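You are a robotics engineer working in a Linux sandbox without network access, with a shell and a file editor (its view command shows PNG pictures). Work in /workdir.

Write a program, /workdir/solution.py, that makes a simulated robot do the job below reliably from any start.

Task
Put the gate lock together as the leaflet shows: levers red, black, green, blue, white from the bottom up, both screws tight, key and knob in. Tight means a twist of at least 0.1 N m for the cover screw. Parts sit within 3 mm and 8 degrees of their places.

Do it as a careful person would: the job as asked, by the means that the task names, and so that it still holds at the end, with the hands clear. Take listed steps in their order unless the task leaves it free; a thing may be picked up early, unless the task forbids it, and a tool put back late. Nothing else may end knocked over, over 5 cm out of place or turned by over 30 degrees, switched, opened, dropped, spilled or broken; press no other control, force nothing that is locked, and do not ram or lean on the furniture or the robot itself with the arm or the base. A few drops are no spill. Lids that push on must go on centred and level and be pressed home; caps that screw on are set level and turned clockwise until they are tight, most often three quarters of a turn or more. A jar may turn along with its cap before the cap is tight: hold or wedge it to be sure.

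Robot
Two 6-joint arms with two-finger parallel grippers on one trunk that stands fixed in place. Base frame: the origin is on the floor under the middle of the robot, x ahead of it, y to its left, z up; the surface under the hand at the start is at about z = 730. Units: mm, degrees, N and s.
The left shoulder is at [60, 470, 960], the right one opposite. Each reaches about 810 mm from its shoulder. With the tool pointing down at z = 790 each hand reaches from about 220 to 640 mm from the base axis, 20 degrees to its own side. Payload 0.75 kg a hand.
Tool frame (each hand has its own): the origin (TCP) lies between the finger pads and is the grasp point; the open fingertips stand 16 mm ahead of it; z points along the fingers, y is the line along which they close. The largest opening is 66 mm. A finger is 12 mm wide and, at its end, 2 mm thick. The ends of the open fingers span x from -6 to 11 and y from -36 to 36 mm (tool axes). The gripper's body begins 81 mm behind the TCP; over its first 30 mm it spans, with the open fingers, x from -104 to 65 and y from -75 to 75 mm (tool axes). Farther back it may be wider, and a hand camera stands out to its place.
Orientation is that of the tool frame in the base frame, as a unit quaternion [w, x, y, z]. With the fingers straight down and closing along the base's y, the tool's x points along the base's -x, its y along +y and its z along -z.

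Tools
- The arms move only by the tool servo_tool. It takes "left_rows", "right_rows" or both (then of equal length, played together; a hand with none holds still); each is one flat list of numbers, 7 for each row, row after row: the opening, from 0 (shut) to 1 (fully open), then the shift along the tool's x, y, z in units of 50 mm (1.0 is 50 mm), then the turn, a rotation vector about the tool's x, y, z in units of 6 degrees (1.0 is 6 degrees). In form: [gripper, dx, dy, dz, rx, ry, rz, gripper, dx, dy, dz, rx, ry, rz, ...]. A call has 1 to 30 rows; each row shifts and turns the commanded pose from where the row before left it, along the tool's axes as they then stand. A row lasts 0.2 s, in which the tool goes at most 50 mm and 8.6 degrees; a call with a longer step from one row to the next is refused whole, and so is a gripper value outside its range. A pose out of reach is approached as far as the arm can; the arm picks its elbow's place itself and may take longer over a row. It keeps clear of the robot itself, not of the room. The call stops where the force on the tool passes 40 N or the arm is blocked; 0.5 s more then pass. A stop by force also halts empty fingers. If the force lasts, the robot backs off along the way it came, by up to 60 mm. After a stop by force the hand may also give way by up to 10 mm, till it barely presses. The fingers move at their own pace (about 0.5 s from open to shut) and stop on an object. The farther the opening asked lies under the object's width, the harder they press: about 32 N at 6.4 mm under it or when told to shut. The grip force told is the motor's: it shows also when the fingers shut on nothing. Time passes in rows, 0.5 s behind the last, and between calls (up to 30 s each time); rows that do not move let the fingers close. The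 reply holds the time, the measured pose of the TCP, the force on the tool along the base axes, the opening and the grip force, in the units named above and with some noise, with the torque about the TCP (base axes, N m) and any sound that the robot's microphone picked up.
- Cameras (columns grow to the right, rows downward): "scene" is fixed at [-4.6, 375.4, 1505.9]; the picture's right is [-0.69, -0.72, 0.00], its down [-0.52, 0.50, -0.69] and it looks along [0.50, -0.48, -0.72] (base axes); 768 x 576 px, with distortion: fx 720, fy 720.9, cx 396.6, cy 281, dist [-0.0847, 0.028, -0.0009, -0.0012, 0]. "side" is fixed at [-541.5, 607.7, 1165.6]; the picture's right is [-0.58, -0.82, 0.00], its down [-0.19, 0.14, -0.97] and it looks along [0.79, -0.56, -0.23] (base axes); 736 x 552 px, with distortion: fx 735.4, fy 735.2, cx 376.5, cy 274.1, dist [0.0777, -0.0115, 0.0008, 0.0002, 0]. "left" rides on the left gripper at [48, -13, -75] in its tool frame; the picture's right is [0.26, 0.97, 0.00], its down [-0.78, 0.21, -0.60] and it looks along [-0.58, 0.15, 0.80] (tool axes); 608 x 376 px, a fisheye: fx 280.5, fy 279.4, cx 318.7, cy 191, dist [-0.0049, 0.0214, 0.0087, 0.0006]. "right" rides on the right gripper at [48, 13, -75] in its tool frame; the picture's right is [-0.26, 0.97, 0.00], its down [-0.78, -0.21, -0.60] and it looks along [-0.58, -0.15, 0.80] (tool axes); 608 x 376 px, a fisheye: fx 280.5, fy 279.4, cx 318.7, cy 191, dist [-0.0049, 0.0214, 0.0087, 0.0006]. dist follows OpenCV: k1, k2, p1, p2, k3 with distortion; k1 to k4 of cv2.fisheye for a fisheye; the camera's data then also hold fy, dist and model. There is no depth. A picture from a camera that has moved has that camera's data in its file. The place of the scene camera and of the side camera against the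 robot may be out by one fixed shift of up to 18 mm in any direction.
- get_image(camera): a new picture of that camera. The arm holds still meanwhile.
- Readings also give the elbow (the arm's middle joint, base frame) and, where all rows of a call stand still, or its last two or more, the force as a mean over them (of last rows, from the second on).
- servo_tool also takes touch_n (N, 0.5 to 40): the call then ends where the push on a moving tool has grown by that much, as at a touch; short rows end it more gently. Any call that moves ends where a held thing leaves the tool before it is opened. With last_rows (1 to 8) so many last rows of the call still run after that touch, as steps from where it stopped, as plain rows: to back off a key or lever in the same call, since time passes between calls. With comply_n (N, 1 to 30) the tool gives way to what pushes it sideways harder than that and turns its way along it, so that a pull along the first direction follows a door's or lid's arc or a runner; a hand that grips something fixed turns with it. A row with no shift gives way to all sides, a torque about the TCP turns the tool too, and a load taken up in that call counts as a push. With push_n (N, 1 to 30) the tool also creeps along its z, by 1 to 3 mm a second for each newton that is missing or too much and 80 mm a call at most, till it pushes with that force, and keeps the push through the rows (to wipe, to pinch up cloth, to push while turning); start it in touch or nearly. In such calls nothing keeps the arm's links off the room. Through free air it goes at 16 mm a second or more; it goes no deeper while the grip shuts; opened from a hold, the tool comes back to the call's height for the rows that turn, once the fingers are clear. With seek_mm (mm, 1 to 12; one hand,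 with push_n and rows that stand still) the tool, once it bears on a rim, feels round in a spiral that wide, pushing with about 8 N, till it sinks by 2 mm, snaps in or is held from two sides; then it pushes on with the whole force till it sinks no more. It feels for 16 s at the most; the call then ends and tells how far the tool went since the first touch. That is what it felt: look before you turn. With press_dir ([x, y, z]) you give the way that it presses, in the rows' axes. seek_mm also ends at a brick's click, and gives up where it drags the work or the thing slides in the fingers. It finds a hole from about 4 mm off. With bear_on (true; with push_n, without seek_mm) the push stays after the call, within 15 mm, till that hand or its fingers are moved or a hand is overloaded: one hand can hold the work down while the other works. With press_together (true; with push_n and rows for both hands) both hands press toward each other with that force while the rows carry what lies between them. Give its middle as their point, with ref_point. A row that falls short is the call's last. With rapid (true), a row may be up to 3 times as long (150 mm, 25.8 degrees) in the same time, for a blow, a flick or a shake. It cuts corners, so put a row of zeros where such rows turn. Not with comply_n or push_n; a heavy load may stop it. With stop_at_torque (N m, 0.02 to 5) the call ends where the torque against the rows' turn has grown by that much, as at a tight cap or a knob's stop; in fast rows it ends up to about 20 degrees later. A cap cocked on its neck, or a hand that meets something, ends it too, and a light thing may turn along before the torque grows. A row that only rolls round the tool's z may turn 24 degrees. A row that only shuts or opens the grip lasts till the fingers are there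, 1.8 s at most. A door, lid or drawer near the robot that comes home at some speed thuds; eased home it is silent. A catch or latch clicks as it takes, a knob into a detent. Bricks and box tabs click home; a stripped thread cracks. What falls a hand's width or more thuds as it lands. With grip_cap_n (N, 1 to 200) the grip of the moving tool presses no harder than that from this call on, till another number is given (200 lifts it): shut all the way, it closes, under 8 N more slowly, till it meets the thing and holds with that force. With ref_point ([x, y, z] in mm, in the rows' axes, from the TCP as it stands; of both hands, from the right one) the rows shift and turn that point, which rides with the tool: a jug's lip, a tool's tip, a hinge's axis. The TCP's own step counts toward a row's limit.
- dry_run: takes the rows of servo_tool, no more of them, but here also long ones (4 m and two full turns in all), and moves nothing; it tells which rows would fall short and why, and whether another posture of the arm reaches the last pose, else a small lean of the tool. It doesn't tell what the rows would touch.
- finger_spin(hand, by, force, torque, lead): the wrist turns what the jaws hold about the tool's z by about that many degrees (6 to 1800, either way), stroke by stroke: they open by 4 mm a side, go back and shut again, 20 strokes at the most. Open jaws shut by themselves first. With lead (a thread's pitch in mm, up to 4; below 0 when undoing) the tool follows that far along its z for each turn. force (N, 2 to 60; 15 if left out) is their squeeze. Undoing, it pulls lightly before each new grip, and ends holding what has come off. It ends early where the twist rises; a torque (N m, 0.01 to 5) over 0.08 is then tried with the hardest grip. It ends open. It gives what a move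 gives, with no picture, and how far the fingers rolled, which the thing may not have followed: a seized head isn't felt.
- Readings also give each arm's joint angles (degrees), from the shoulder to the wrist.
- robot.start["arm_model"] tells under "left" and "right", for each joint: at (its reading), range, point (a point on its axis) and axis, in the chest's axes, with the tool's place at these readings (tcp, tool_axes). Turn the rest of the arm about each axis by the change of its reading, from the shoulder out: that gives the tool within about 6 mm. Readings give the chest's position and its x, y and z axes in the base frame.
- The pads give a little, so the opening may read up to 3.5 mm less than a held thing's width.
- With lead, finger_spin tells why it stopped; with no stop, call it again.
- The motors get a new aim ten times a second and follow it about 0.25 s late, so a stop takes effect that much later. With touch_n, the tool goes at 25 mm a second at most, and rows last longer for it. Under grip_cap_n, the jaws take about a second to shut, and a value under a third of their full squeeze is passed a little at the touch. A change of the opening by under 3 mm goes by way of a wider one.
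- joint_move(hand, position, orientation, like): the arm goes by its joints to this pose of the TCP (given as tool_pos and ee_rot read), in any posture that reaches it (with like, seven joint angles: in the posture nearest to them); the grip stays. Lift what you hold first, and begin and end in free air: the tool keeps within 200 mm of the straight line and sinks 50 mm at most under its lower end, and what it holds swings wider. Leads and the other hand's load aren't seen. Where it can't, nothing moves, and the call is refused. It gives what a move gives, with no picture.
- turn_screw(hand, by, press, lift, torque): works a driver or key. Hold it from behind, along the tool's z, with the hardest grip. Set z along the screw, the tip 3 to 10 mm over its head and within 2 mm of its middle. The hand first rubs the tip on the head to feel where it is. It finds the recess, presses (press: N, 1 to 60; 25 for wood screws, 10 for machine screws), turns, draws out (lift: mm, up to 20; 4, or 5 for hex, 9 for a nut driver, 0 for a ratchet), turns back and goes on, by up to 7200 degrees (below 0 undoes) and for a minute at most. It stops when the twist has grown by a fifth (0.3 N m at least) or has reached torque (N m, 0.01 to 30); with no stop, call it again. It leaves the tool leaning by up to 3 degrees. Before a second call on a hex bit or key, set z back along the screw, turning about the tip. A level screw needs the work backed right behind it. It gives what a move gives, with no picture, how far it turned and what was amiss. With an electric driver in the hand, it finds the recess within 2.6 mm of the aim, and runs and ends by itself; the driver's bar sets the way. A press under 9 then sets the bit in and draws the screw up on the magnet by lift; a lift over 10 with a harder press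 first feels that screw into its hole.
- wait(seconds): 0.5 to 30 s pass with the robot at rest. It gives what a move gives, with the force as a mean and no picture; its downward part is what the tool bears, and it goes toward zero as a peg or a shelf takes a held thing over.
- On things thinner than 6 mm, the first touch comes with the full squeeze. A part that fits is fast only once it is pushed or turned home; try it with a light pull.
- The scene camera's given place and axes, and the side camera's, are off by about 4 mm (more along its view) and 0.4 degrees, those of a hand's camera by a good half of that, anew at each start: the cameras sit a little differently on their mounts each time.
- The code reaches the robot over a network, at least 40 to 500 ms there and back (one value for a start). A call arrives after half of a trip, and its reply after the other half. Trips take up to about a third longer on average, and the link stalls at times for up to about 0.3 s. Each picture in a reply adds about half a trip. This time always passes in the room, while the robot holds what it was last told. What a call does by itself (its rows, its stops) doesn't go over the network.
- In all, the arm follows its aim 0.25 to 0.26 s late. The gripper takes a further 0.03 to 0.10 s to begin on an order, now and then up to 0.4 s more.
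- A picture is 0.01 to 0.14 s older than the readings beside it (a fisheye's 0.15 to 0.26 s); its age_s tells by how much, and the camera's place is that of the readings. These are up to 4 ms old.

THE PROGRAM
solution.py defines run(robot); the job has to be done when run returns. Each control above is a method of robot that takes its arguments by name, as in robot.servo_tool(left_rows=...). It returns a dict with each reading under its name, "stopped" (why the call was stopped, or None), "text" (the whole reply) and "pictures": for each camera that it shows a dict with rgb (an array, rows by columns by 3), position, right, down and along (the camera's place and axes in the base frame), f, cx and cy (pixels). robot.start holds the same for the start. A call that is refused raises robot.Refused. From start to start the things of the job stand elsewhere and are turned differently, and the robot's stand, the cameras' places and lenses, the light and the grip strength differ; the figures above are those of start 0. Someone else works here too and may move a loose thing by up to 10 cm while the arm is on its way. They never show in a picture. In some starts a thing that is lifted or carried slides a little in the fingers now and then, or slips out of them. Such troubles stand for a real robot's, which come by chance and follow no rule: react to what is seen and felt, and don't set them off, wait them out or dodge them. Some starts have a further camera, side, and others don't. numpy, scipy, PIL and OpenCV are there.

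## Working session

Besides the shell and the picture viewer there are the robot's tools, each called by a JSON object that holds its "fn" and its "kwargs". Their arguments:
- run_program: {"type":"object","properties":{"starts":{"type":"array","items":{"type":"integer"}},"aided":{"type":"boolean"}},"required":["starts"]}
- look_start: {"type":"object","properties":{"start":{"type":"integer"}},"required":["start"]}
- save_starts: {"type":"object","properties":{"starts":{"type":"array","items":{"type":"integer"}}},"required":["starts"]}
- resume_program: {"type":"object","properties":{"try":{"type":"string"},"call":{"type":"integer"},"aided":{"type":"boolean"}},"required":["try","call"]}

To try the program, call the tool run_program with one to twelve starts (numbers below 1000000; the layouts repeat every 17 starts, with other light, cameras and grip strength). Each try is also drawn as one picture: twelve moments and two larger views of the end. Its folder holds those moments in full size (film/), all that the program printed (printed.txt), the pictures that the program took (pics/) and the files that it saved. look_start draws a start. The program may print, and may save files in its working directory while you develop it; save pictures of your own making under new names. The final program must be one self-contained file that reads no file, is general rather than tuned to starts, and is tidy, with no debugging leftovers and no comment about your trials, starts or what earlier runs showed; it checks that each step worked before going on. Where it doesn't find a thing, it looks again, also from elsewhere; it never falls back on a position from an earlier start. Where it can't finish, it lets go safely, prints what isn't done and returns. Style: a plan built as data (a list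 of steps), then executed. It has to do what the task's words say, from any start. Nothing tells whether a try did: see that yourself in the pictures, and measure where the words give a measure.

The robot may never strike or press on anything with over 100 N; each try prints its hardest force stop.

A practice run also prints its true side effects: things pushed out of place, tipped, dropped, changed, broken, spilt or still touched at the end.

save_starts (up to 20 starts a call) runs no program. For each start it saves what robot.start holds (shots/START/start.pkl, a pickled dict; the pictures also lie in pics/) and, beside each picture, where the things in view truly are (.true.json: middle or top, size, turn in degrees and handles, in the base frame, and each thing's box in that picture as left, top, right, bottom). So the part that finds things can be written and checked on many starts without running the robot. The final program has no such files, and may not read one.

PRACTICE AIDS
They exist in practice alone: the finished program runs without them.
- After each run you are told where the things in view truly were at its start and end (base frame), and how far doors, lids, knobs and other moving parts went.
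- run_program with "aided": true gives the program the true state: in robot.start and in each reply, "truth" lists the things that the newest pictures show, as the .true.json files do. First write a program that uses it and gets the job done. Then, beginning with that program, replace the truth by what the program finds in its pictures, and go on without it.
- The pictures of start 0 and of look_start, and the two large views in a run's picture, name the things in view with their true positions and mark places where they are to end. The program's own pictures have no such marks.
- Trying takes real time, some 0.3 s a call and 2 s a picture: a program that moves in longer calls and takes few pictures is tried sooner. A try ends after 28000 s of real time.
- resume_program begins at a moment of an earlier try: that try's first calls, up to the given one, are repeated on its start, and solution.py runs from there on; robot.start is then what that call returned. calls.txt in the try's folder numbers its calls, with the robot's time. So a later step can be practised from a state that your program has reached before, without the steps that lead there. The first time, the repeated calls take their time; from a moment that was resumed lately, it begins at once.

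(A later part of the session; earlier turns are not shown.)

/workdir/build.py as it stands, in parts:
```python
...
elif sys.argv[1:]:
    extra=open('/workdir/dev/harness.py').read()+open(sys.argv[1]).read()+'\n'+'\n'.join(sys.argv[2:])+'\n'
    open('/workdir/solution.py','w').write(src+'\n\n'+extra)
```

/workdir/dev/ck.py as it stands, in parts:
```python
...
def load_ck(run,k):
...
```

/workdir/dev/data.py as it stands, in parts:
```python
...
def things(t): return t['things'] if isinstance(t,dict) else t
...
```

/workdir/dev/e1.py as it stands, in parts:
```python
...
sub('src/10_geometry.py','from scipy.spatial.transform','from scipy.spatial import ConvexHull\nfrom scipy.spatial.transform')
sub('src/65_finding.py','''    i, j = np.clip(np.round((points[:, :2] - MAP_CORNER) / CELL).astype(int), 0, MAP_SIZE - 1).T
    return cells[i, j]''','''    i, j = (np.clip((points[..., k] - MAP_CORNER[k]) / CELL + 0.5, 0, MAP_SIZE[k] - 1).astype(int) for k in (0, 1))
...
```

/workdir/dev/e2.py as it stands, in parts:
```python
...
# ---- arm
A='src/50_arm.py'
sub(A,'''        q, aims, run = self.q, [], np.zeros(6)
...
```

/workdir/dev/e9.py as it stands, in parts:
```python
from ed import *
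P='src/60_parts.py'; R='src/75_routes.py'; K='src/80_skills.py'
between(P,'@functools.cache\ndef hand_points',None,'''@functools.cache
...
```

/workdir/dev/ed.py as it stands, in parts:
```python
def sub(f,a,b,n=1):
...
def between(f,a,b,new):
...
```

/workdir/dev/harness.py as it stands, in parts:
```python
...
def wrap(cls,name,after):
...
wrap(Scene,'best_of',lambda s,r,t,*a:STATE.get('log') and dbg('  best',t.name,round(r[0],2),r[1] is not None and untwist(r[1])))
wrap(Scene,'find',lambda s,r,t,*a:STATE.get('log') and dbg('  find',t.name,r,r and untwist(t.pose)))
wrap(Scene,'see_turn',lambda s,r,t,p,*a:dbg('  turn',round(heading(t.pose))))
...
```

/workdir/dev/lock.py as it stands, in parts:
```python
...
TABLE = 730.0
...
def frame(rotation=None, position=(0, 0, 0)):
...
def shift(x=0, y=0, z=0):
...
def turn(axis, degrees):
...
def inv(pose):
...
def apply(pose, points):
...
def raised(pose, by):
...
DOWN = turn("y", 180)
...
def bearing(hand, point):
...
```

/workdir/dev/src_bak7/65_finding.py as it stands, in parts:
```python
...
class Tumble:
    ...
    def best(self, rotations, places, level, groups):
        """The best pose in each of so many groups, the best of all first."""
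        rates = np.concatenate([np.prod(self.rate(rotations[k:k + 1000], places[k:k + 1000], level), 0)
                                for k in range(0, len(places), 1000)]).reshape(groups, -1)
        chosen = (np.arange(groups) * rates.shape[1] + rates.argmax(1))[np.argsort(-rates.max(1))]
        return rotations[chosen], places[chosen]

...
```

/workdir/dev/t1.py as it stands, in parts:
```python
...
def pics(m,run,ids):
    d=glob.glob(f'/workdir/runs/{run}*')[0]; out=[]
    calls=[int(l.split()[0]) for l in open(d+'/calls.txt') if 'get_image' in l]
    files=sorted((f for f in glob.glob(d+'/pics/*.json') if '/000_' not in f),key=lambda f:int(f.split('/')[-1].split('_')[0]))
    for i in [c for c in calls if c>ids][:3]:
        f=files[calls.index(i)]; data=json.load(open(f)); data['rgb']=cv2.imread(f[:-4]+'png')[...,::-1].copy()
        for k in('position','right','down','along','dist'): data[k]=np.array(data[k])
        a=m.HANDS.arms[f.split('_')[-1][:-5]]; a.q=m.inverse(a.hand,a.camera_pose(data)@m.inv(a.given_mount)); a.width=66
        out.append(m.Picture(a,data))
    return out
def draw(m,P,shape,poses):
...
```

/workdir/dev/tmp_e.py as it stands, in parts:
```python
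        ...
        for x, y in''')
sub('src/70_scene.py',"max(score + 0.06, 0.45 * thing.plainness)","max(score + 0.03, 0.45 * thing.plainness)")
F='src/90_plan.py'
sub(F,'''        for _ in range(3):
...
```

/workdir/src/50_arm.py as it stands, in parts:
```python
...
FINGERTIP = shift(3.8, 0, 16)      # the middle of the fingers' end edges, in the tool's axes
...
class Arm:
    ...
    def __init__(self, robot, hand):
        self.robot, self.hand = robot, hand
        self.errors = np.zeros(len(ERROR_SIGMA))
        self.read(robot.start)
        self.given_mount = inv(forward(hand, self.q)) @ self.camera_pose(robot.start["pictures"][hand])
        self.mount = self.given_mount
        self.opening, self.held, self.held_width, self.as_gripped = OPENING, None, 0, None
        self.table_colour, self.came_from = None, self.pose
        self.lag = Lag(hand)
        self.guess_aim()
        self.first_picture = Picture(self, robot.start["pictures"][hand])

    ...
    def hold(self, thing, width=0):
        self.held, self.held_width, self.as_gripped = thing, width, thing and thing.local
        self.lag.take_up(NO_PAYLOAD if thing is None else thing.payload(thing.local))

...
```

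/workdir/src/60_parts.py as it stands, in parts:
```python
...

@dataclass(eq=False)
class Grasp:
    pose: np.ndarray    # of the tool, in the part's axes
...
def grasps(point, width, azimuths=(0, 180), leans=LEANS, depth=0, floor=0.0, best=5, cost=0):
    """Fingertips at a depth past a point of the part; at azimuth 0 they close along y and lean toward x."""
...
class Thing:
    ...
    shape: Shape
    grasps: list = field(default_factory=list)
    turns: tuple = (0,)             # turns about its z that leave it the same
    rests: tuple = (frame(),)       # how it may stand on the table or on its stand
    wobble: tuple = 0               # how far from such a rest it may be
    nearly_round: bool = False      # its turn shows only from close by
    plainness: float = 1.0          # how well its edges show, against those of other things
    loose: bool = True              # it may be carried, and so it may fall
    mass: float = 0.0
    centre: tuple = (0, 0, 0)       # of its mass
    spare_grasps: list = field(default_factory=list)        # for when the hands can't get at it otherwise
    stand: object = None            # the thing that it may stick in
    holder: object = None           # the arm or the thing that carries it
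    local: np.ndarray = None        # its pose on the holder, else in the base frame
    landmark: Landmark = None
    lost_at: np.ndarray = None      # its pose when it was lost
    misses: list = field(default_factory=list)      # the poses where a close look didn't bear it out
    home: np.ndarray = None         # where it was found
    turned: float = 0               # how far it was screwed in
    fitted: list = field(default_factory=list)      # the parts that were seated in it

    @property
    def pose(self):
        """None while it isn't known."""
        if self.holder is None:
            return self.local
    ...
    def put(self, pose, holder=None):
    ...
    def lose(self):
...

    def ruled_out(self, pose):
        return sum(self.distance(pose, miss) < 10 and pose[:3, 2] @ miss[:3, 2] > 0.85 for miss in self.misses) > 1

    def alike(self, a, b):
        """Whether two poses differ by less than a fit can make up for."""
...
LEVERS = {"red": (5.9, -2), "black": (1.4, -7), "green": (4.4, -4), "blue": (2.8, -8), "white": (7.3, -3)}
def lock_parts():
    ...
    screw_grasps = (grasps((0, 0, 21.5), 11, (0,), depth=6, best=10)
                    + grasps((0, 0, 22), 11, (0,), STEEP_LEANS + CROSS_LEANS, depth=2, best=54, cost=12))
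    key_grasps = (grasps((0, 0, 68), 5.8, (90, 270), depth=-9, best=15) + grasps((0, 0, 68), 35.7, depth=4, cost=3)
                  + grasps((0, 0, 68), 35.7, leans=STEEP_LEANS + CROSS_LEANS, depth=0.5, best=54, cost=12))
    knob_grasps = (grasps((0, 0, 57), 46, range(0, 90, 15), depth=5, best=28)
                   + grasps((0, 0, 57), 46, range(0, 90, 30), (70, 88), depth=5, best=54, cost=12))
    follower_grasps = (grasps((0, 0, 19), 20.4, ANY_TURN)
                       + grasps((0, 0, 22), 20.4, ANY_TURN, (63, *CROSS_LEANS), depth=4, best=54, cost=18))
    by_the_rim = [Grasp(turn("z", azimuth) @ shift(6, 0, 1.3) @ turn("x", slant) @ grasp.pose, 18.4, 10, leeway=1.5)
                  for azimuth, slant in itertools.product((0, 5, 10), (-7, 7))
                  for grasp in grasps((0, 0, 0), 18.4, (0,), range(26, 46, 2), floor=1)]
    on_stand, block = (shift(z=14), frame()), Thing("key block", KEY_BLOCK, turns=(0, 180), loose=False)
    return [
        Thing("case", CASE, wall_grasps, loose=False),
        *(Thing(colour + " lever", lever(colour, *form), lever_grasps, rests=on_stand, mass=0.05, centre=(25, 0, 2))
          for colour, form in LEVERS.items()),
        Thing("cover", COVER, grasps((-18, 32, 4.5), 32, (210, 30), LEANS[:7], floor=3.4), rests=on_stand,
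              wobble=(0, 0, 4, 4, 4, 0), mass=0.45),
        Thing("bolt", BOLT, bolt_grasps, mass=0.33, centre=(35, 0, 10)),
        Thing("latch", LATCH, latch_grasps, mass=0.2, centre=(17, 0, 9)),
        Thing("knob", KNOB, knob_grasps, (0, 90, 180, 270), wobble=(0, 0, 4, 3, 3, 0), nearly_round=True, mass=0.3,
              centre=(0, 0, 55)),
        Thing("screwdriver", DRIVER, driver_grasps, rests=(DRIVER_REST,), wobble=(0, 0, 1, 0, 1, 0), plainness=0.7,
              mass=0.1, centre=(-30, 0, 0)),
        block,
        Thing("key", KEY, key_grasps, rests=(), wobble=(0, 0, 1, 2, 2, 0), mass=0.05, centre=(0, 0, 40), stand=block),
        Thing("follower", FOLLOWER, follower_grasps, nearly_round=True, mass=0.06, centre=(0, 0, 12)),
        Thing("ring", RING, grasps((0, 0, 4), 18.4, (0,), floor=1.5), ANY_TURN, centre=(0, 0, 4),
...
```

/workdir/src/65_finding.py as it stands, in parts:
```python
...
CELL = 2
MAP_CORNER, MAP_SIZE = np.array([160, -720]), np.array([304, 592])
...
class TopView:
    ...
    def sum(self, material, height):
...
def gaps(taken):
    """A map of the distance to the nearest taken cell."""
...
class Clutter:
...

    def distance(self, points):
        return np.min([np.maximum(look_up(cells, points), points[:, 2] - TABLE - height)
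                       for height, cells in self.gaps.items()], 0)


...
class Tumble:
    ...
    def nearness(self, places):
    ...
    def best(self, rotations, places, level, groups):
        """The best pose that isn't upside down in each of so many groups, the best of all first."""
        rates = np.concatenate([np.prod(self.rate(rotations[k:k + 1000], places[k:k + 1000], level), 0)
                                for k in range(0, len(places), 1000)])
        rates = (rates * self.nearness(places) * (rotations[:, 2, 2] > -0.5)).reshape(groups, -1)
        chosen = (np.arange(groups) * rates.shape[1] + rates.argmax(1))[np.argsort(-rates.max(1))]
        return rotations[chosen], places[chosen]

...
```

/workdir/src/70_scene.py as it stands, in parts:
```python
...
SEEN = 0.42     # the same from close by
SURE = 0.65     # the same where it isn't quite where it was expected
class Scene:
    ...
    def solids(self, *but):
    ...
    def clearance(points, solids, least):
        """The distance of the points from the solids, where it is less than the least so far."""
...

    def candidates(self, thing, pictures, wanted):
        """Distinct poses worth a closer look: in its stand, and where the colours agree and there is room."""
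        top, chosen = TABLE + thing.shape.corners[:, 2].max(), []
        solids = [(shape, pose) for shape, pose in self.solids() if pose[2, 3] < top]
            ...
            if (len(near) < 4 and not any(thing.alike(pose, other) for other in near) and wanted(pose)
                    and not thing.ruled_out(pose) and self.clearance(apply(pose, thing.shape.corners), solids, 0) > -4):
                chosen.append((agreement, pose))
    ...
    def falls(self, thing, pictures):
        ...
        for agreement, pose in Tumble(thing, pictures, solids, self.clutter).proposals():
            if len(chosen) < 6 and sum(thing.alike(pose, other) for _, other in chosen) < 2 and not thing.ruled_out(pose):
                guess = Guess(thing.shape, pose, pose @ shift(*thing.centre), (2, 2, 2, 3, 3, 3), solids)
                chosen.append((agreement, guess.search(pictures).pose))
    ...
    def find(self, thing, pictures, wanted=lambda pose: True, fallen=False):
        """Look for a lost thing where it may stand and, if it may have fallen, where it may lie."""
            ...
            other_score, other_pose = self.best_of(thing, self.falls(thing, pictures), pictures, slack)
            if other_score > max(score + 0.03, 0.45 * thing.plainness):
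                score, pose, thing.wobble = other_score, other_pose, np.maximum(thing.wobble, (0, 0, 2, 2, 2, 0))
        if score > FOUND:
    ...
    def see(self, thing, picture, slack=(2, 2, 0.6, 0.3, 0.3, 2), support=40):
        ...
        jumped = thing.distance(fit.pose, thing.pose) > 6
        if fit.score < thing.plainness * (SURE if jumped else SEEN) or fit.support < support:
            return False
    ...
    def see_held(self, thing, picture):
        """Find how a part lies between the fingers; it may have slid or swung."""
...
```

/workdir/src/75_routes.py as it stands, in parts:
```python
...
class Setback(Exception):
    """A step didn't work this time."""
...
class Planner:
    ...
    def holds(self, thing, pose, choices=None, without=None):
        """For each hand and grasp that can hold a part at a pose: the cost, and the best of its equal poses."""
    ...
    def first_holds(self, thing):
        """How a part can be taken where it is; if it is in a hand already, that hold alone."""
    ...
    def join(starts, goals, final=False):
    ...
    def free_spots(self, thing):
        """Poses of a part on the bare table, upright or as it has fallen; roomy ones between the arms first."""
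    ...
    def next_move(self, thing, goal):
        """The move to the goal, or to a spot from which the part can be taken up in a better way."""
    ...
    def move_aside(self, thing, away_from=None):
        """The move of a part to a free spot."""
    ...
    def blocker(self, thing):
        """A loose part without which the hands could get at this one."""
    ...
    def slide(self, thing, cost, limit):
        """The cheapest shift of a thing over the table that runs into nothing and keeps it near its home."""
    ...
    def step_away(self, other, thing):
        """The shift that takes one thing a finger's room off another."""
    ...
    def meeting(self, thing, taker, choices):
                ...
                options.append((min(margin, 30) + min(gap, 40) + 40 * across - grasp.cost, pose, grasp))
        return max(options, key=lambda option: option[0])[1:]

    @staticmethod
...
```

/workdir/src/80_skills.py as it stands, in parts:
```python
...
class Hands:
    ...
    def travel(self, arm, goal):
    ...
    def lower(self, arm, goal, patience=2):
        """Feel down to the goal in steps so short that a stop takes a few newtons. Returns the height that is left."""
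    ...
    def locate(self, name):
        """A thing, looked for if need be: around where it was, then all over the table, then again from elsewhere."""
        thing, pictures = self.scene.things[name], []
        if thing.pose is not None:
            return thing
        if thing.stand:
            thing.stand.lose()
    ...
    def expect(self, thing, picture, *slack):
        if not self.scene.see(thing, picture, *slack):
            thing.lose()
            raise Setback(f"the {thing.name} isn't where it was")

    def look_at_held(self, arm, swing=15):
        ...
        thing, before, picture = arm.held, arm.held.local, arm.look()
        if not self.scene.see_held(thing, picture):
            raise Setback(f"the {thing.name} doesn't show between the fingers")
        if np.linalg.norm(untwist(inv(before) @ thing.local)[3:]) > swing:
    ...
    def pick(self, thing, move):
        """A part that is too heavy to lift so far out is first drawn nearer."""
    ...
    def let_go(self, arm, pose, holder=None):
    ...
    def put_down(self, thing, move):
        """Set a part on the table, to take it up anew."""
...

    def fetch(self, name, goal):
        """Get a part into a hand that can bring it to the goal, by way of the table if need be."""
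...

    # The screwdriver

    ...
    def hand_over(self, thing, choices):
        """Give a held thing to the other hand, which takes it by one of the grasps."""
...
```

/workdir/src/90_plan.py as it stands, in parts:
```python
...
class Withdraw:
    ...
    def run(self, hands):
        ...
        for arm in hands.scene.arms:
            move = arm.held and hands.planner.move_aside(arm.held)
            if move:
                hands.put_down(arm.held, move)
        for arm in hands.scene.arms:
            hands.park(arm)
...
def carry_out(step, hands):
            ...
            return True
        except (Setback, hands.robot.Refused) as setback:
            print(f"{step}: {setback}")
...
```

```bash
cd /workdir/dev; cp -r ../src src_bak9; cat > e10.py <<'E'
from ed import *
P='src/60_parts.py'; R='src/75_routes.py'; K='src/80_skills.py'; S='src/70_scene.py'; F='src/65_finding.py'; L='src/90_plan.py'; A='src/50_arm.py'
# A
sub(S,"if fit.score < thing.plainness * (SURE if jumped else SEEN) or fit.support < support:","if fit.score < thing.plainness * (SURE if jumped else SEEN) or fit.support < thing.plainness * support:")
# B
sub(S,'''    def candidates(self''','''    def unlikely(self, thing, pose):
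        """Whether a close look has ruled a pose out, or a thing of the same size is known to lie there."""
        middle = apply(pose, thing.shape.middle)
        return thing.ruled_out(pose) or any(
            abs(shape.radius / thing.shape.radius - 1) < 0.1
            and np.linalg.norm((apply(place, shape.middle) - middle)[:2]) < shape.radius / 4 + 2
            for shape, place in self.solids(thing) if abs(place[2, 3] - pose[2, 3]) > 6 or place[2, 3] > TABLE)

    def candidates(self''')
sub(S,'''            for shape, place in self.solids(thing) if abs(place[2, 3] - pose[2, 3]) > 6 or place[2, 3] > TABLE)''','''            for shape, place in self.solids(thing))''')
sub(S,"and not thing.ruled_out(pose) and self.clearance(apply(pose, thing.shape.corners), solids, 0) > -4):","and not self.unlikely(thing, pose)\n                    and self.clearance(apply(pose, thing.shape.corners), solids, 0) > -4):")
sub(S,'''            if len(chosen) < 6 and sum(thing.alike(pose, other) for _, other in chosen) < 2 and not thing.ruled_out(pose):
''','''            if (len(chosen) < 6 and sum(thing.alike(pose, other) for _, other in chosen) < 2
                    and not self.unlikely(thing, pose)):
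''')
sub(S,'''            if other_score > max(score + 0.03, 0.45 * thing.plainness):
''','''            if (other_score > 0.45 * thing.plainness
                    and other_score * thing.nearness(other_pose) > 0.03 + (score and score * thing.nearness(pose))):
''')
sub(P,'''    def ruled_out(self''','''    def nearness(self, pose):
        return 1 / (1 + (self.distance(pose, self.lost_at) / 300) ** 2)

    def ruled_out(self''')
# flips
sub(F,'''        """The best pose that isn't upside down in each of so many groups, the best of all first."""''','''        """The best pose in each of so many groups, the best of all first."""''')
sub(F,"(rotations[:, 2, 2] > -0.5)).reshape(groups, -1)","(self.thing.flips | (rotations[:, 2, 2] > -0.5))).reshape(groups, -1)")
sub(F,"        rates = (rates * self.nearness(places) * (self.thing.flips | (rotations[:, 2, 2] > -0.5))).reshape(groups, -1)\n","        possible = self.thing.flips | (rotations[:, 2, 2] > -0.5)\n        rates = (rates * self.nearness(places) * possible).reshape(groups, -1)\n")
sub(P,'''    mass: float = 0.0
''','''    flips: bool = False             # it may come to lie upside down
    mass: float = 0.0
''')
sub(P,'''    home: np.ndarray = None ''','''    last_look: Picture = None       # the picture in which it was missed
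    home: np.ndarray = None ''')
sub(P,'''@dataclass(eq=False)
class Thing:''','''def across(point, roll, width):
    """Grasps with the fingertips at a point, from the side of the part that is up once it has rolled about its x."""
    return [Grasp(shift(*point) @ turn("x", -roll) @ grasp.pose, width, grasp.cost + 10)
            for grasp in grasps((0, 0, 0), width, leans=range(-21, 50, 7))]


@dataclass(eq=False)
class Thing:''')
between(P,'    by_the_rim =','    on_stand, block','''    by_the_rim = [Grasp(turn("z", azimuth) @ shift(4.5, 0, 2.3) @ turn("x", slant) @ grasp.pose, 18.4, 4, leeway=1.2)
                  for azimuth, slant in itertools.product(range(0, 15, 3), (-11, 11))
                  for grasp in grasps((0, 0, 0), 18.4, (0,), np.arange(27, 44, 1.5), floor=0.3)]
    lever_on_edge = across((61, 7, 1.8), 90, 3.6) + across((61, -7, 1.8), -90, 3.6)
    latch_rolled = across((10, 5.6, 8), 180, 7.2) + across((10, 3, 5.6), 90, 11.2) + across((10, 7, 5.6), -90, 11.2)
''')
sub(P,'''lever_grasps, rests=on_stand, mass=0.05, centre=(25, 0, 2))
          for colour, form in LEVERS.items()),''','''lever_grasps, rests=on_stand, flips=True, mass=0.05,
                centre=(25, 0, 2), spare_grasps=lever_on_edge + across((42, -form[0] / 2, 4.4), 180, 30 + form[0]))
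          for colour, form in LEVERS.items()),''')
sub(P,'''latch_grasps, mass=0.2, centre=(17, 0, 9)),''','''latch_grasps, flips=True, mass=0.2, centre=(17, 0, 9), spare_grasps=latch_rolled),''')
sub(F,'''    def distance(self, points):
        return np.min([np.max''','''    def clear(self, point, radius):
        """Take back what was seen around a place; in a nook it is only shade."""
        near = radius - np.linalg.norm(MAP_CORNER + CELL * np.indices(MAP_SIZE).transpose(1, 2, 0) - point[:2], axis=2)
        self.gaps = {height: np.maximum(cells, near) for height, cells in self.gaps.items()}

    def distance(self, points):
        return np.min([np.max''')
sub(R,'''        return max(options, key=lambda option: option[0])[1:]
''','''        if not options:
            raise Setback(f"the {thing.name} has no room for two hands")
        return max(options, key=lambda option: option[0])[1:]
''')
sub(K,'''        thing, pictures = self.scene.things[name], []
        if thing.pose is not None:
            return thing
''','''        thing = self.scene.things[name]
        if thing.pose is not None:
            return thing
        pictures, thing.last_look = [thing.last_look] if thing.last_look else [], None
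''')
sub(K,'''            thing.lose()
            raise Setback(f"the {thing.name} isn't where it was")''','''            thing.lose()
            thing.last_look = picture
            raise Setback(f"the {thing.name} isn't where it was")''')
sub(K,'''        if not self.scene.see_held(thing, picture):
            raise''','''        arm.blind_looks = 0 if self.scene.see_held(thing, picture) else arm.blind_looks + 1
        if arm.blind_looks:
            raise''')
sub(A,"        self.table_colour, self.came_from = None, self.pose","        self.table_colour, self.came_from, self.blind_looks = None, self.pose, 0")
sub(A,"        self.held, self.held_width, self.as_gripped = thing, width, thing and thing.local","        self.held, self.held_width, self.as_gripped, self.blind_looks = thing, width, thing and thing.local, 0")
between(K,'    def fetch(self','    # The screwdriver','''    def shed(self, arm):
        """Lower a part that hangs in an unknown way until it bears on the bare table, and let it go."""
        thing = arm.held
        spot = apply(next(iter(self.planner.free_spots(thing)), thing.home), thing.shape.middle)
        goal = (shift(*spot[:2], TABLE + 8) @ turn("z", bearing(arm.hand, spot)) @ turn("y", -15) @ DOWN
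                @ inv(FINGERTIP))
        self.travel(arm, raised(goal, 90))
        self.lower(arm, goal)
        self.let_go(arm, thing.pose)
        thing.lose()

    def fetch(self, name, goal):
        """Get a part into a hand that can bring it to the goal, by way of the table or the other hand if need be."""
        for _ in range(8):
            thing = self.locate(name)
            move = self.planner.next_move(thing, goal)
            if isinstance(thing.holder, Arm) and thing.holder.blind_looks > 1:
                self.shed(thing.holder)
            elif move is None and self.planner.first_holds(thing):
                self.turn_over(thing, goal)
            elif move is None:
                self.make_room(thing)
            elif thing.holder is not move.arm:
                self.pick(thing, move)
            elif move.final:
                return move
            else:
                self.put_down(thing, move)
        raise Setback(f"no grasp brings the {name} to its place")

    def turn_over(self, thing, goal):
        """A part that can only be taken by the wrong side goes to the other hand."""
        starts, goals = self.planner.first_holds(thing), self.planner.holds(thing, goal)
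        if not goals:
            raise Setback(f"the hands can't get at the {thing.name}'s place")
        if not isinstance(thing.holder, Arm):
            self.pick(thing, self.planner.join(starts, starts))
        self.hand_over(thing, list(dict.fromkeys(grasp for _, grasp in goals)))

    def make_room(self, thing):
        """Move what is in the way; if nothing can be moved, make do with the spare grasps."""
        other = self.planner.blocker(thing)
        move = other and self.planner.move_aside(other, thing.pose)
        if move:
            self.pick(other, move)
            self.put_down(other, move)
        elif other and self.slide(other, self.planner.step_away(other, thing)):
            return
        elif thing.spare_grasps:
            thing.grasps, thing.spare_grasps = thing.grasps + thing.spare_grasps, []
            if thing.pose[2, 2] > 0.9:
                self.scene.clutter.clear(thing.pose[:3, 3], 45)
        else:
            thing.misses.append(thing.pose)
            thing.lose()
            raise Setback(f"the hands can't get at the {thing.name}")

''')
sub(L,'''            move = arm.held and hands.planner.move_aside(arm.held)
            if move:
                hands.put_down(arm.held, move)
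''','''            move = arm.held and not arm.blind_looks and hands.planner.move_aside(arm.held)
            if move:
                hands.put_down(arm.held, move)
            elif arm.held:
                hands.shed(arm)
''')
sub(L,"except (Setback, hands.robot.Refused) as setback:","except (Setback, ValueError, hands.robot.Refused) as setback:")
sub('dev/harness.py',"wrap(Scene,'find',lambda s,r,t,*a:","wrap(Scene,'find',lambda s,r,t,*a,**k:")
E
python3 e10.py; cd ..; python3 build.py; cd dev; cat > t13.py <<'E'
from t1 import *
import pickle
rows=[]
for run,k,name,call,last in eval(sys.argv[1]):
    m=load_ck(run,k); sc=m.HANDS.scene; t=sc.things[name]; m.dbg=print; m.STATE['log']=True
    t.put(m.shift(*last)@m.frame(t.pose[:3,:3])); t.lose(); P=pics(m,run,call); t0=time.process_time()
    r=sc.find(t,P,lambda pose:t.distance(pose,t.lost_at)<170,True); print(run,name,r,time.process_time()-t0,flush=True)
    rows.append(draw(m,P,t.shape,[t.pose] if r else []))
    if r:
        pl=m.Planner(sc); t.grasps=t.grasps+t.spare_grasps; h=pl.holds(t,t.pose); print('holds',[(a.hand[0],round(g.width),round(c)) for (a,g),(c,_) in h.items()][:5])
cv2.imwrite('/workdir/'+sys.argv[2],np.vstack(rows)[...,::-1])
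E
export OMP_NUM_THREADS=1
(python3 t13.py "[('064_start122',3,'red lever',126,(380.9,31.4,825)),('064_start119',9,'follower',186,(380.2,140,772.8))]" m1.png > o1 2>&1 &
python3 t13.py "[('064_start119',8,'latch',91,(448.4,-316.3,789.6)),('064_start117',3,'red lever',165,(500,200,800))]" m2.png > o2 2>&1; wait); cat o1 o2 | grep -v "#"
```

```text
  best red lever 0.38 [399.85  49.39 730.    -0.    -0.   -91.87]
  best red lever 0.6 [403.57   1.56 741.6   -2.54 173.41  18.95]
  find red lever True [403.7    1.23 740.36  -2.32 173.44  18.84]
064_start122 red lever True 14.78563994
holds []
  best follower 0.3 [429.1 142.  730.    0.    0.  180. ]
  best follower 0.42 [ 444.03  142.78  746.32    2.74 -107.02    5.45]
  find follower False False
064_start119 follower False 16.670564807
  best latch 0.44 [ 488.   -298.88  730.      0.      0.     80.36]
  best latch 0.79 [ 486.58 -307.52  750.84 -115.98  136.03  -13.29]
  find latch True [ 486.59 -307.53  750.76 -115.94  135.97  -13.42]
064_start119 latch True 13.164808445
holds [('r', 7, 6), ('r', 7, 6), ('r', 7, 6), ('r', 7, 6), ('r', 7, 6)]
  best red lever 0.28 [ 534.34  176.31  744.     -0.     -0.   -120.1 ]
  best red lever 0.6 [524.54 165.65 747.05 -93.18 142.2   10.3 ]
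  find red lever True [525.14 165.41 747.12 -92.08 142.81  10.21]
064_start117 red lever True 11.708623974000002
holds [('l', 36, 6), ('l', 36, 6), ('l', 36, 7), ('l', 36, 7), ('l', 36, 7)]
```

```bash
cd /workdir; ls; wc -l src/*; grep -n "dbg" src/*
```

```text
build.py
dev
m1.png
m2.png
m3.png
pics
runs
shots
solution.py
src
start0
   160 src/10_geometry.py
   138 src/20_shapes.py
   109 src/25_models.py
   211 src/30_vision.py
   254 src/50_arm.py
    72 src/55_calibration.py
   168 src/60_parts.py
   298 src/65_finding.py
   226 src/70_scene.py
   244 src/75_routes.py
   376 src/80_skills.py
   396 src/90_plan.py
  2652 total
src/80_skills.py:303:        dbg('  meet', giver.q, taker.q, untwist(grasp.pose))
src/80_skills.py:309:            dbg('  near', back, untwist(inv(thing.pose @ grasp.pose) @ taker.pose))
src/80_skills.py:332:            dbg('  tip', driver.holder.hand, ends)
src/90_plan.py:276:                dbg('  miss', miss, -glide.offset(over_head()), bias)
src/90_plan.py:299:                dbg('  more', arm.q[5], arm.twist, arm.force)
src/90_plan.py:310:            dbg('  straighten', step)
```

```bash
cd /workdir; cat dev/dry.py; cat build.py
```

```text
'''kinematic dry run of the plan on surveyed scenes'''
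from util import *
import sys,lock,traceback
def install(sc):
    for a in sc.arms:
        a.lag=Lag(a.hand); a.robot=None; a.held=None; a.as_gripped=None; a.opening=66; a.twist=0; a.guess_aim()
    old=sc.things; sc.things={t.name:t for t in lock_parts()}
    for n,t in sc.things.items(): t.local,t.home,t.landmark=old[n].local,old[n].local,old[n].landmark
N={'calls':0,'rows':0,'looks':0}; OUT=[]
def play(s,rows,**o):
    N['calls']+=1; N['rows']+=len(rows); q=s.aim.copy()
    for _ in range(3): q=s.aim-s.lag.predict(q,s.direction)
    s.q=q; s.width=max(s.opening,s.held_width if s.held else 0); s.twist=0.15
Arm.play=play
def body(a,q):
    f=joint_frames(a.hand,q); return np.r_[apply(a.true_pose(q),np.r_[hand_points(a.hand,a.width)[:156:5],hand_points(a.hand,a.width)[156:]]),np.linspace(f[2][:3,3],f[4][:3,3],6)]
_follow=Arm.follow
def follow(s,path,*a,**k):
    qs=[s.q]+list(path); m=min(min((q-JOINT_LOW).min(),(JOINT_HIGH-q).min()) for q in path)
    if m<0: OUT.append(f'LIM{m:.0f}')
    solids=SC.solids(*[t for t in SC.things.values() if s.held and s.held.carries(t)]); worst=9
    for p,q in zip(qs,qs[1:]):
        for x in np.linspace(p,q,2+int(np.abs(p-q).max()/4))[1:]:
            worst=min(worst,SC.clearance(apply(s.true_pose(x),hand_points(s.hand,s.opening or s.width)),solids,9))
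    o=next(a for a in SC.arms if a is not s); op=body(o,o.q); gap=999
    for p,q in zip(qs,qs[1:]):
        for x in np.linspace(p,q,2+int(np.abs(p-q).max()/5))[1:]:
            gap=min(gap,np.linalg.norm(body(s,x)[:,None]-op,axis=2).min())
    if gap<45: OUT.append(f'GAP{gap:.0f}')
    if worst<-1.5 and s.opening>0: OUT.append(f'HIT{worst:.0f}')
    return _follow(s,path,*a,**k)
Arm.follow=follow
def look(s): N['looks']+=1
Arm.look=look
Scene.see=Scene.see_held=lambda s,*a:True
Scene.see_turn=lambda s,*a:None; Scene.see_seated=lambda s,*a:True
lock.grips=lambda a,w:True
def loc(s,n):
    t=s.scene.things[n]
    if t.pose is None: raise Setback('lost '+n)
    return t
Hands.locate=loc
_pick=Hands.pick
def pick(s,t,m):
    OUT.append(f'{"" if t.name==PART else t.name[:4]+"@"}{m.arm.hand[0]}{angle(m.grasp.pose[:3,2],-UP):.0f}{"*" if m.grasp.width!=t.grasps[0].width else ""}/{m.cost:.0f}'); _pick(s,t,m)
Hands.pick=pick
_drag=Hands.drag
def drag(s,a,step): OUT.append(f'drag{np.linalg.norm(step):.0f}'); _drag(s,a,step)
Hands.drag=drag
_st=Planner.stance
def over(a,h,t):
    r=_st(a,h,t); OUT.append(f'{r[0].hand[0]}{angle(r[1][:3,2],-UP):.0f}@{reach(r[0].hand,h):.0f}'); return r
Planner.stance=staticmethod(over)
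_sv=Planner.side_view
def sv(s,a,p):
    r=_sv(s,a,p); OUT.append(f'view{np.linalg.norm(apply(r[0],a.mount[:3,3])-apply(p.pose,SCREW_HEAD)):.0f}l{angle(r[0][:3,2],-UP):.0f}'); return r
Planner.side_view=sv
_ho=Hands.hand_over
def ho(s,*a):
    n=len(OUT); _ho(s,*a); del OUT[n:]
Hands.hand_over=ho
Scene.see_offered=lambda s,*a:True
Scene.see_tip=lambda s,d,sc,*p:apply(d.pose,DRIVER_TIP)-apply(sc.pose,SCREW_HEAD)
Tighten.stroke=lambda s,h,a:OUT.append(f'q{a.q[5]:.0f}') or True
lock.dbg=lambda *a:None
if __name__=='__main__':
  for s in map(int,sys.argv[1].split(',')):
    SC,P,G=pickle.load(open(f'sc{s}.pkl','rb')); install(SC); t=time.process_time()
    H=Hands.__new__(Hands); H.scene=SC; H.arms={a.hand:a for a in SC.arms}; H.planner=Planner(SC); H.driver_home=None; line=[]
    for k in N: N[k]=0
    for st in PLAN[1:]+[Withdraw()]:
        if len(sys.argv)>2 and PLAN.index(st) in range(1,10) if st in PLAN else 0:
            SC.things[st.part].put(SC.things[st.base].pose@st.seat,SC.things[st.base]); continue
        PART=getattr(st,'part',''); OUT.clear()
        try: st.run(H)
        except Setback as e:
            OUT.append(f'FAIL({e})')
            for a in SC.arms:
                if a.held: a.held.put(a.held.pose); a.hold(None)
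            if isinstance(st,Insert): SC.things[st.part].put(SC.things[st.base].pose@st.seat,SC.things[st.base])
        line.append((PART[:3] if isinstance(st,Insert) else type(st).__name__[:2])+':'+'>'.join(dict.fromkeys(OUT)))
    print(s,' '.join(line),N,round(time.process_time()-t),flush=True)
import sys,glob
src=''.join(open(f).read() for f in sorted(glob.glob('/workdir/src/*.py')))
open('/workdir/dev/lock.py','w').write(src)
if sys.argv[1:]==['final']: open('/workdir/solution.py','w').write(src)
elif sys.argv[1:]:
    extra=open('/workdir/dev/harness.py').read()+open(sys.argv[1]).read()+'\n'+'\n'.join(sys.argv[2:])+'\n'
    open('/workdir/solution.py','w').write(src+'\n\n'+extra)
```

```bash
cd /workdir; cp -r src dev/src_bak10; sed -n 290,340p src/80_skills.py; sed -n 255,396p src/90_plan.py
```

```text
        self.take_hold(driver, move)
        if self.driver_home is None:
            self.driver_home, self.driver_hold = driver.pose, move.arm.pose
        self.lift(move.arm, 45)

    def hand_over(self, thing, choices):
        """Give a held thing to the other hand, which takes it by one of the grasps."""
        giver, taker = thing.holder, self.other(thing.holder)
        pose, grasp = self.planner.meeting(thing, taker, choices)
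        taker.opening = grasp.width + 20
        self.travel(giver, pose @ inv(thing.local))
        self.look_at_held(giver, 180)
        self.check(taker.follow(self.planner.route(taker, thing.pose @ grasp.pose @ shift(z=-BACK_OFF)), rest=1))
        dbg('  meet', giver.q, taker.q, untwist(grasp.pose))
        own = thing.local
        for back in (35, 8, 0):
            if not self.scene.see_offered(thing, taker.look()):
                break
            self.check(taker.line(thing.pose @ grasp.pose @ shift(z=-back), pace=15, rest=1))
            dbg('  near', back, untwist(inv(thing.pose @ grasp.pose) @ taker.pose))
        else:
            taker.grip(0)
        if grips(taker, grasp.width):
            thing.put(taker.pose @ squared_up(inv(taker.pose) @ thing.pose, grasp), taker)
            taker.hold(thing, grasp.width)
        else:
            thing.local = own
        free = giver if thing.holder is taker else taker
        free.grip(free.width + 20)
        free.hold(None)
        self.check(free.line(free.pose @ shift(z=-BACK_OFF), pace=20))
        if free is taker:
            raise Setback(f"the other hand didn't get the {thing.name}")

    def raise_driver(self):
        """Get the screwdriver into a hand, along the tool's z. The other hand holds it while the grip is changed."""
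        driver, arm = self.locate("screwdriver"), self.planner.driver_arm()
        if driver.holder is None:
            self.take_driver(driver)
        for _ in range(5):
            self.look_at_held(driver.holder, 180)
            ends = apply(driver.local, [DRIVER_TIP, (-66, 0, 0)])
            dbg('  tip', driver.holder.hand, ends)
            if driver.holder is arm and np.abs(ends[:, :2]).max() < 10:
                return driver
            self.hand_over(driver, DRIVER_BY_NECK if driver.holder is arm else DRIVER_FROM_BEHIND)
        raise Setback("the screwdriver won't stand straight in the hand")

    def lay_driver(self, driver):
        """Set the screwdriver's tip where it lay and lower the handle, which turns in the fingers."""
        arm, tool = driver.holder, self.driver_hold
        """Bring the tip into the recess, with the wrist so rolled that the two cameras look at right angles."""
        driver, watcher, head = arm.held, hands.other(arm), apply(screw.pose, SCREW_HEAD)
        view, back = hands.planner.side_view(watcher, screw)
        sight, axes = unit((view[:3, 3] - head) * (1, 1, 0)), hands.planner.stance([arm], head, 170)[1]
        axes = next(rolled for rolled in (axes @ turn("z", roll) for roll in range(-160, 30, 10))
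                    if abs(apply(rolled, unit(arm.mount[:3, 3] * (1, 1, 0))) @ sight) < 0.4)

        def over_head():
            return shift(*apply(screw.pose, SCREW_HEAD)) @ axes @ shift(*-apply(driver.local, DRIVER_TIP))

        glide = Glide(arm, over_head(), driver.local @ shift(*DRIVER_TIP))
        hands.travel(arm, glide.above(over_head(), 20))
        picture = hands.look_at_held(arm)
        hands.expect(cover, picture)
        watcher.opening = OPENING
        hands.check(watcher.follow(hands.planner.route(watcher, back)))
        try:
            hands.check(watcher.line(view, rest=1))
            goal, bias = over_head(), np.zeros(3)
            for tolerance in np.linspace(1, 2.2, 8):
                miss = hands.scene.see_tip(driver, screw, picture, watcher.look())
                dbg('  miss', miss, -glide.offset(over_head()), bias)
                if miss is not None:
                    goal = shift(*-miss - glide.offset(over_head())) @ over_head()
                    if np.linalg.norm(miss[:2]) < tolerance and miss[2] < 9:
                        start, end = (arm.joints(glide.above(goal, height)) for height in (miss[2], -1.5))
                        return hands.check(arm.send([arm.aim + end - start]))
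                hands.approach(glide, shift(*bias) @ goal, (17, 12, 8, 4))
                picture = arm.look()
                bias += 0.6 * glide.offset(goal) * (1, 1, 0)
            raise Setback(f"the tip doesn't come over the {self.part}")
        finally:
            watcher.line(back)

    def stroke(self, hands, arm):
        """Press and roll the wrist. Where the twist rises, go on in small steps. Returns whether it stays high."""
        hands.check(arm.play([np.zeros(6)] * 4, push_n=self.PRESS))
        tight, tip = False, apply(arm.held.local, DRIVER_TIP)
        recess = apply(arm.pose, tip)
        while not tight and arm.q[5] < self.LAST - 10:
            if not arm.roll(self.LAST - arm.q[5], 12, push_n=self.PRESS, stop_at_torque=0.15):
                break
            for _ in range(7):
                hands.check(arm.roll(5, 2.5, 2, push_n=self.PRESS))
                dbg('  more', arm.q[5], arm.twist, arm.force)
                if tight := arm.twist > self.TIGHT:
                    break
        hands.check(arm.roll(-2))
        self.straighten(hands, arm, recess, tip[1])
        return tight

    def straighten(self, hands, arm, recess, aside):
        """The hand sags at a stop and the handle turns in the fingers; the hand goes back over the tip."""
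        for _ in range(6):
            step = apply(inv(arm.pose), recess)[:2] - (0, aside)
            dbg('  straighten', step)
            if np.linalg.norm(step) < 3:
                break
            hands.check(arm.play([np.r_[step, 0, 0, 0, 0] / 150] * 3, push_n=self.PRESS))
        arm.guess_aim()


@dataclass
class PutBack:
    """Lay the screwdriver where it was."""

    def __str__(self):
        return "put the screwdriver back"

    def run(self, hands):
        home = hands.driver_home
        for _ in range(3):
            driver = hands.locate("screwdriver")
            if driver.holder is None and (home is None or driver.distance(driver.pose, home) < 30
                                          and angle(driver.pose[:3, 0], home[:3, 0]) < 18):
                return
            hands.lay_driver(hands.raise_driver())
        raise Setback("the screwdriver doesn't come to lie where it was")


@dataclass
class Withdraw:
    """Put down what is still held, and take the hands away."""

    def __str__(self):
        return "take the hands clear"

    def run(self, hands):
        if hands.scene.things["screwdriver"].holder:
            PutBack().run(hands)
        for arm in hands.scene.arms:
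            move = arm.held and not arm.blind_looks and hands.planner.move_aside(arm.held)
            if move:
                hands.put_down(arm.held, move)
            elif arm.held:
                hands.shed(arm)
        for arm in hands.scene.arms:
            hands.park(arm)


# ---------------------------------------------------------------- the plan

SCREW_HOLES = {"first screw": (-68, 43), "second screw": (66, -43)}

PLAN = [
    Survey(),
    Lay("bolt", "case", shift(30.1, -2, 4), 33, nose=(69, 0, 14), exact=0.7),
    Insert("ring", "case", shift(2, -36, 4), 23, drop=10, loose=8),
    *(Insert(colour + " lever", "case", shift(-40, -2, 8 + 4 * k) @ turn("z", 1), 29 - 4 * k, drop=1.5)
      for k, colour in enumerate(LEVERS)),
    Lay("latch", "case", shift(28.3, 44.8, 4), 25, drop=9, nose=(65, 0, 5), exact=0.65),
    Insert("follower", "case", shift(-18, 32, 4), 4.5, slant=0.2),
    DrawNear(tuple(SCREW_HOLES.values())),
    Close("cover", "case", shift(0, 0, 29.4), 8, loose=3.8),
    *(Insert(name, "cover", shift(*hole, -10.4), 13, drop=2.5) for name, hole in SCREW_HOLES.items()),
    *(RunDown(name, hole) for name, hole in SCREW_HOLES.items()),
    *(Tighten(name) for name in SCREW_HOLES),
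    PutBack(),
    Insert("key", "cover", shift(2, -36, -16), 19),
    Insert("knob", "cover", shift(-18, 32, -18), 31, loose=6, square=18),
]
ATTEMPTS = 8


def carry_out(step, hands):
    for _ in range(ATTEMPTS):
        try:
            step.run(hands)
            return True
        except (Setback, ValueError, hands.robot.Refused) as setback:
            print(f"{step}: {setback}")
            hands.recover()
    return False


def run(robot):
    hands = Hands(robot)
    for number, step in enumerate(PLAN):
        if not carry_out(step, hands):
            print("Not done:", "; ".join(map(str, PLAN[number:])))
            break
    carry_out(Withdraw(), hands)
```

```bash
cd /workdir; sed -i '/^ *dbg(/d' src/*.py; python3 build.py final; grep -c dbg solution.py; python3 -m pyflakes solution.py 2>&1 | head; cd dev; sed -i 's/a.twist=0; a.guess_aim()/a.twist=0; a.blind_looks=0; a.guess_aim()/' dry.py; export OMP_NUM_THREADS=1; (timeout 70 python3 dry.py 13 > d1.txt 2>&1 &  timeout 70 python3 dry.py 1 > d2.txt 2>&1; wait); cat d1.txt d2.txt; sed -n 1,30p ../solution.py
```

```text
0
python3.13: No module named pyflakes
13 bol:r10/3 rin:r37/10>HIT-5>HIT-2 red:l35/5 bla:l35/7 gre:l35/5 blu:l35/5 whi:l35/5>HIT-2 lat:r10/3 fol:l14/1>r14/1 Dr:drag20 cov:r14/4>drag24 fir:r21/2 sec:l21/1>r0/1 Ru:r0@558 Ru:r0@429 Ti:view250l35>r0@558>q-158 Ti:view250l35>r0@429>q-158 Pu: key:r35/3 kno:r21/1 Wi: {'calls': 479, 'rows': 1855, 'looks': 122} 51
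1 bol:r10/3 rin:l21/3 red:l14/2 bla:l14/3 gre:l14/2 blu:l14/3 whi:l14/3>HIT-2 lat:r10/3 fol:l21/4 Dr:drag56 cov:r0/2 fir:l14/2 sec:r7/1 Ru:r0@558 Ru:r0@401 Ti:view250l35>r0@558>q-161 Ti:view250l35>r0@401>q-161 Pu: key:r28/2 kno:r28/2 Wi: {'calls': 450, 'rows': 1762, 'looks': 115} 14
"""Put the gate lock together with two arms, guided by the hand cameras.

Every thing is a small solid model that is found by its colours and then fitted to the edges in a
picture. The same fits calibrate the arms. Poses are 4x4 matrices, in mm and degrees.
"""
import functools
import itertools
import math
import time
from dataclasses import dataclass, field, replace

import cv2
import numpy as np
from scipy.spatial import ConvexHull
from scipy.spatial.transform import Rotation

TABLE = 730.0


# ---------------------------------------------------------------- geometry

def frame(rotation=None, position=(0, 0, 0)):
    pose = np.eye(4)
    pose[:3, 3] = position
    if rotation is not None:
        pose[:3, :3] = rotation
    return pose


def shift(x=0, y=0, z=0):
```

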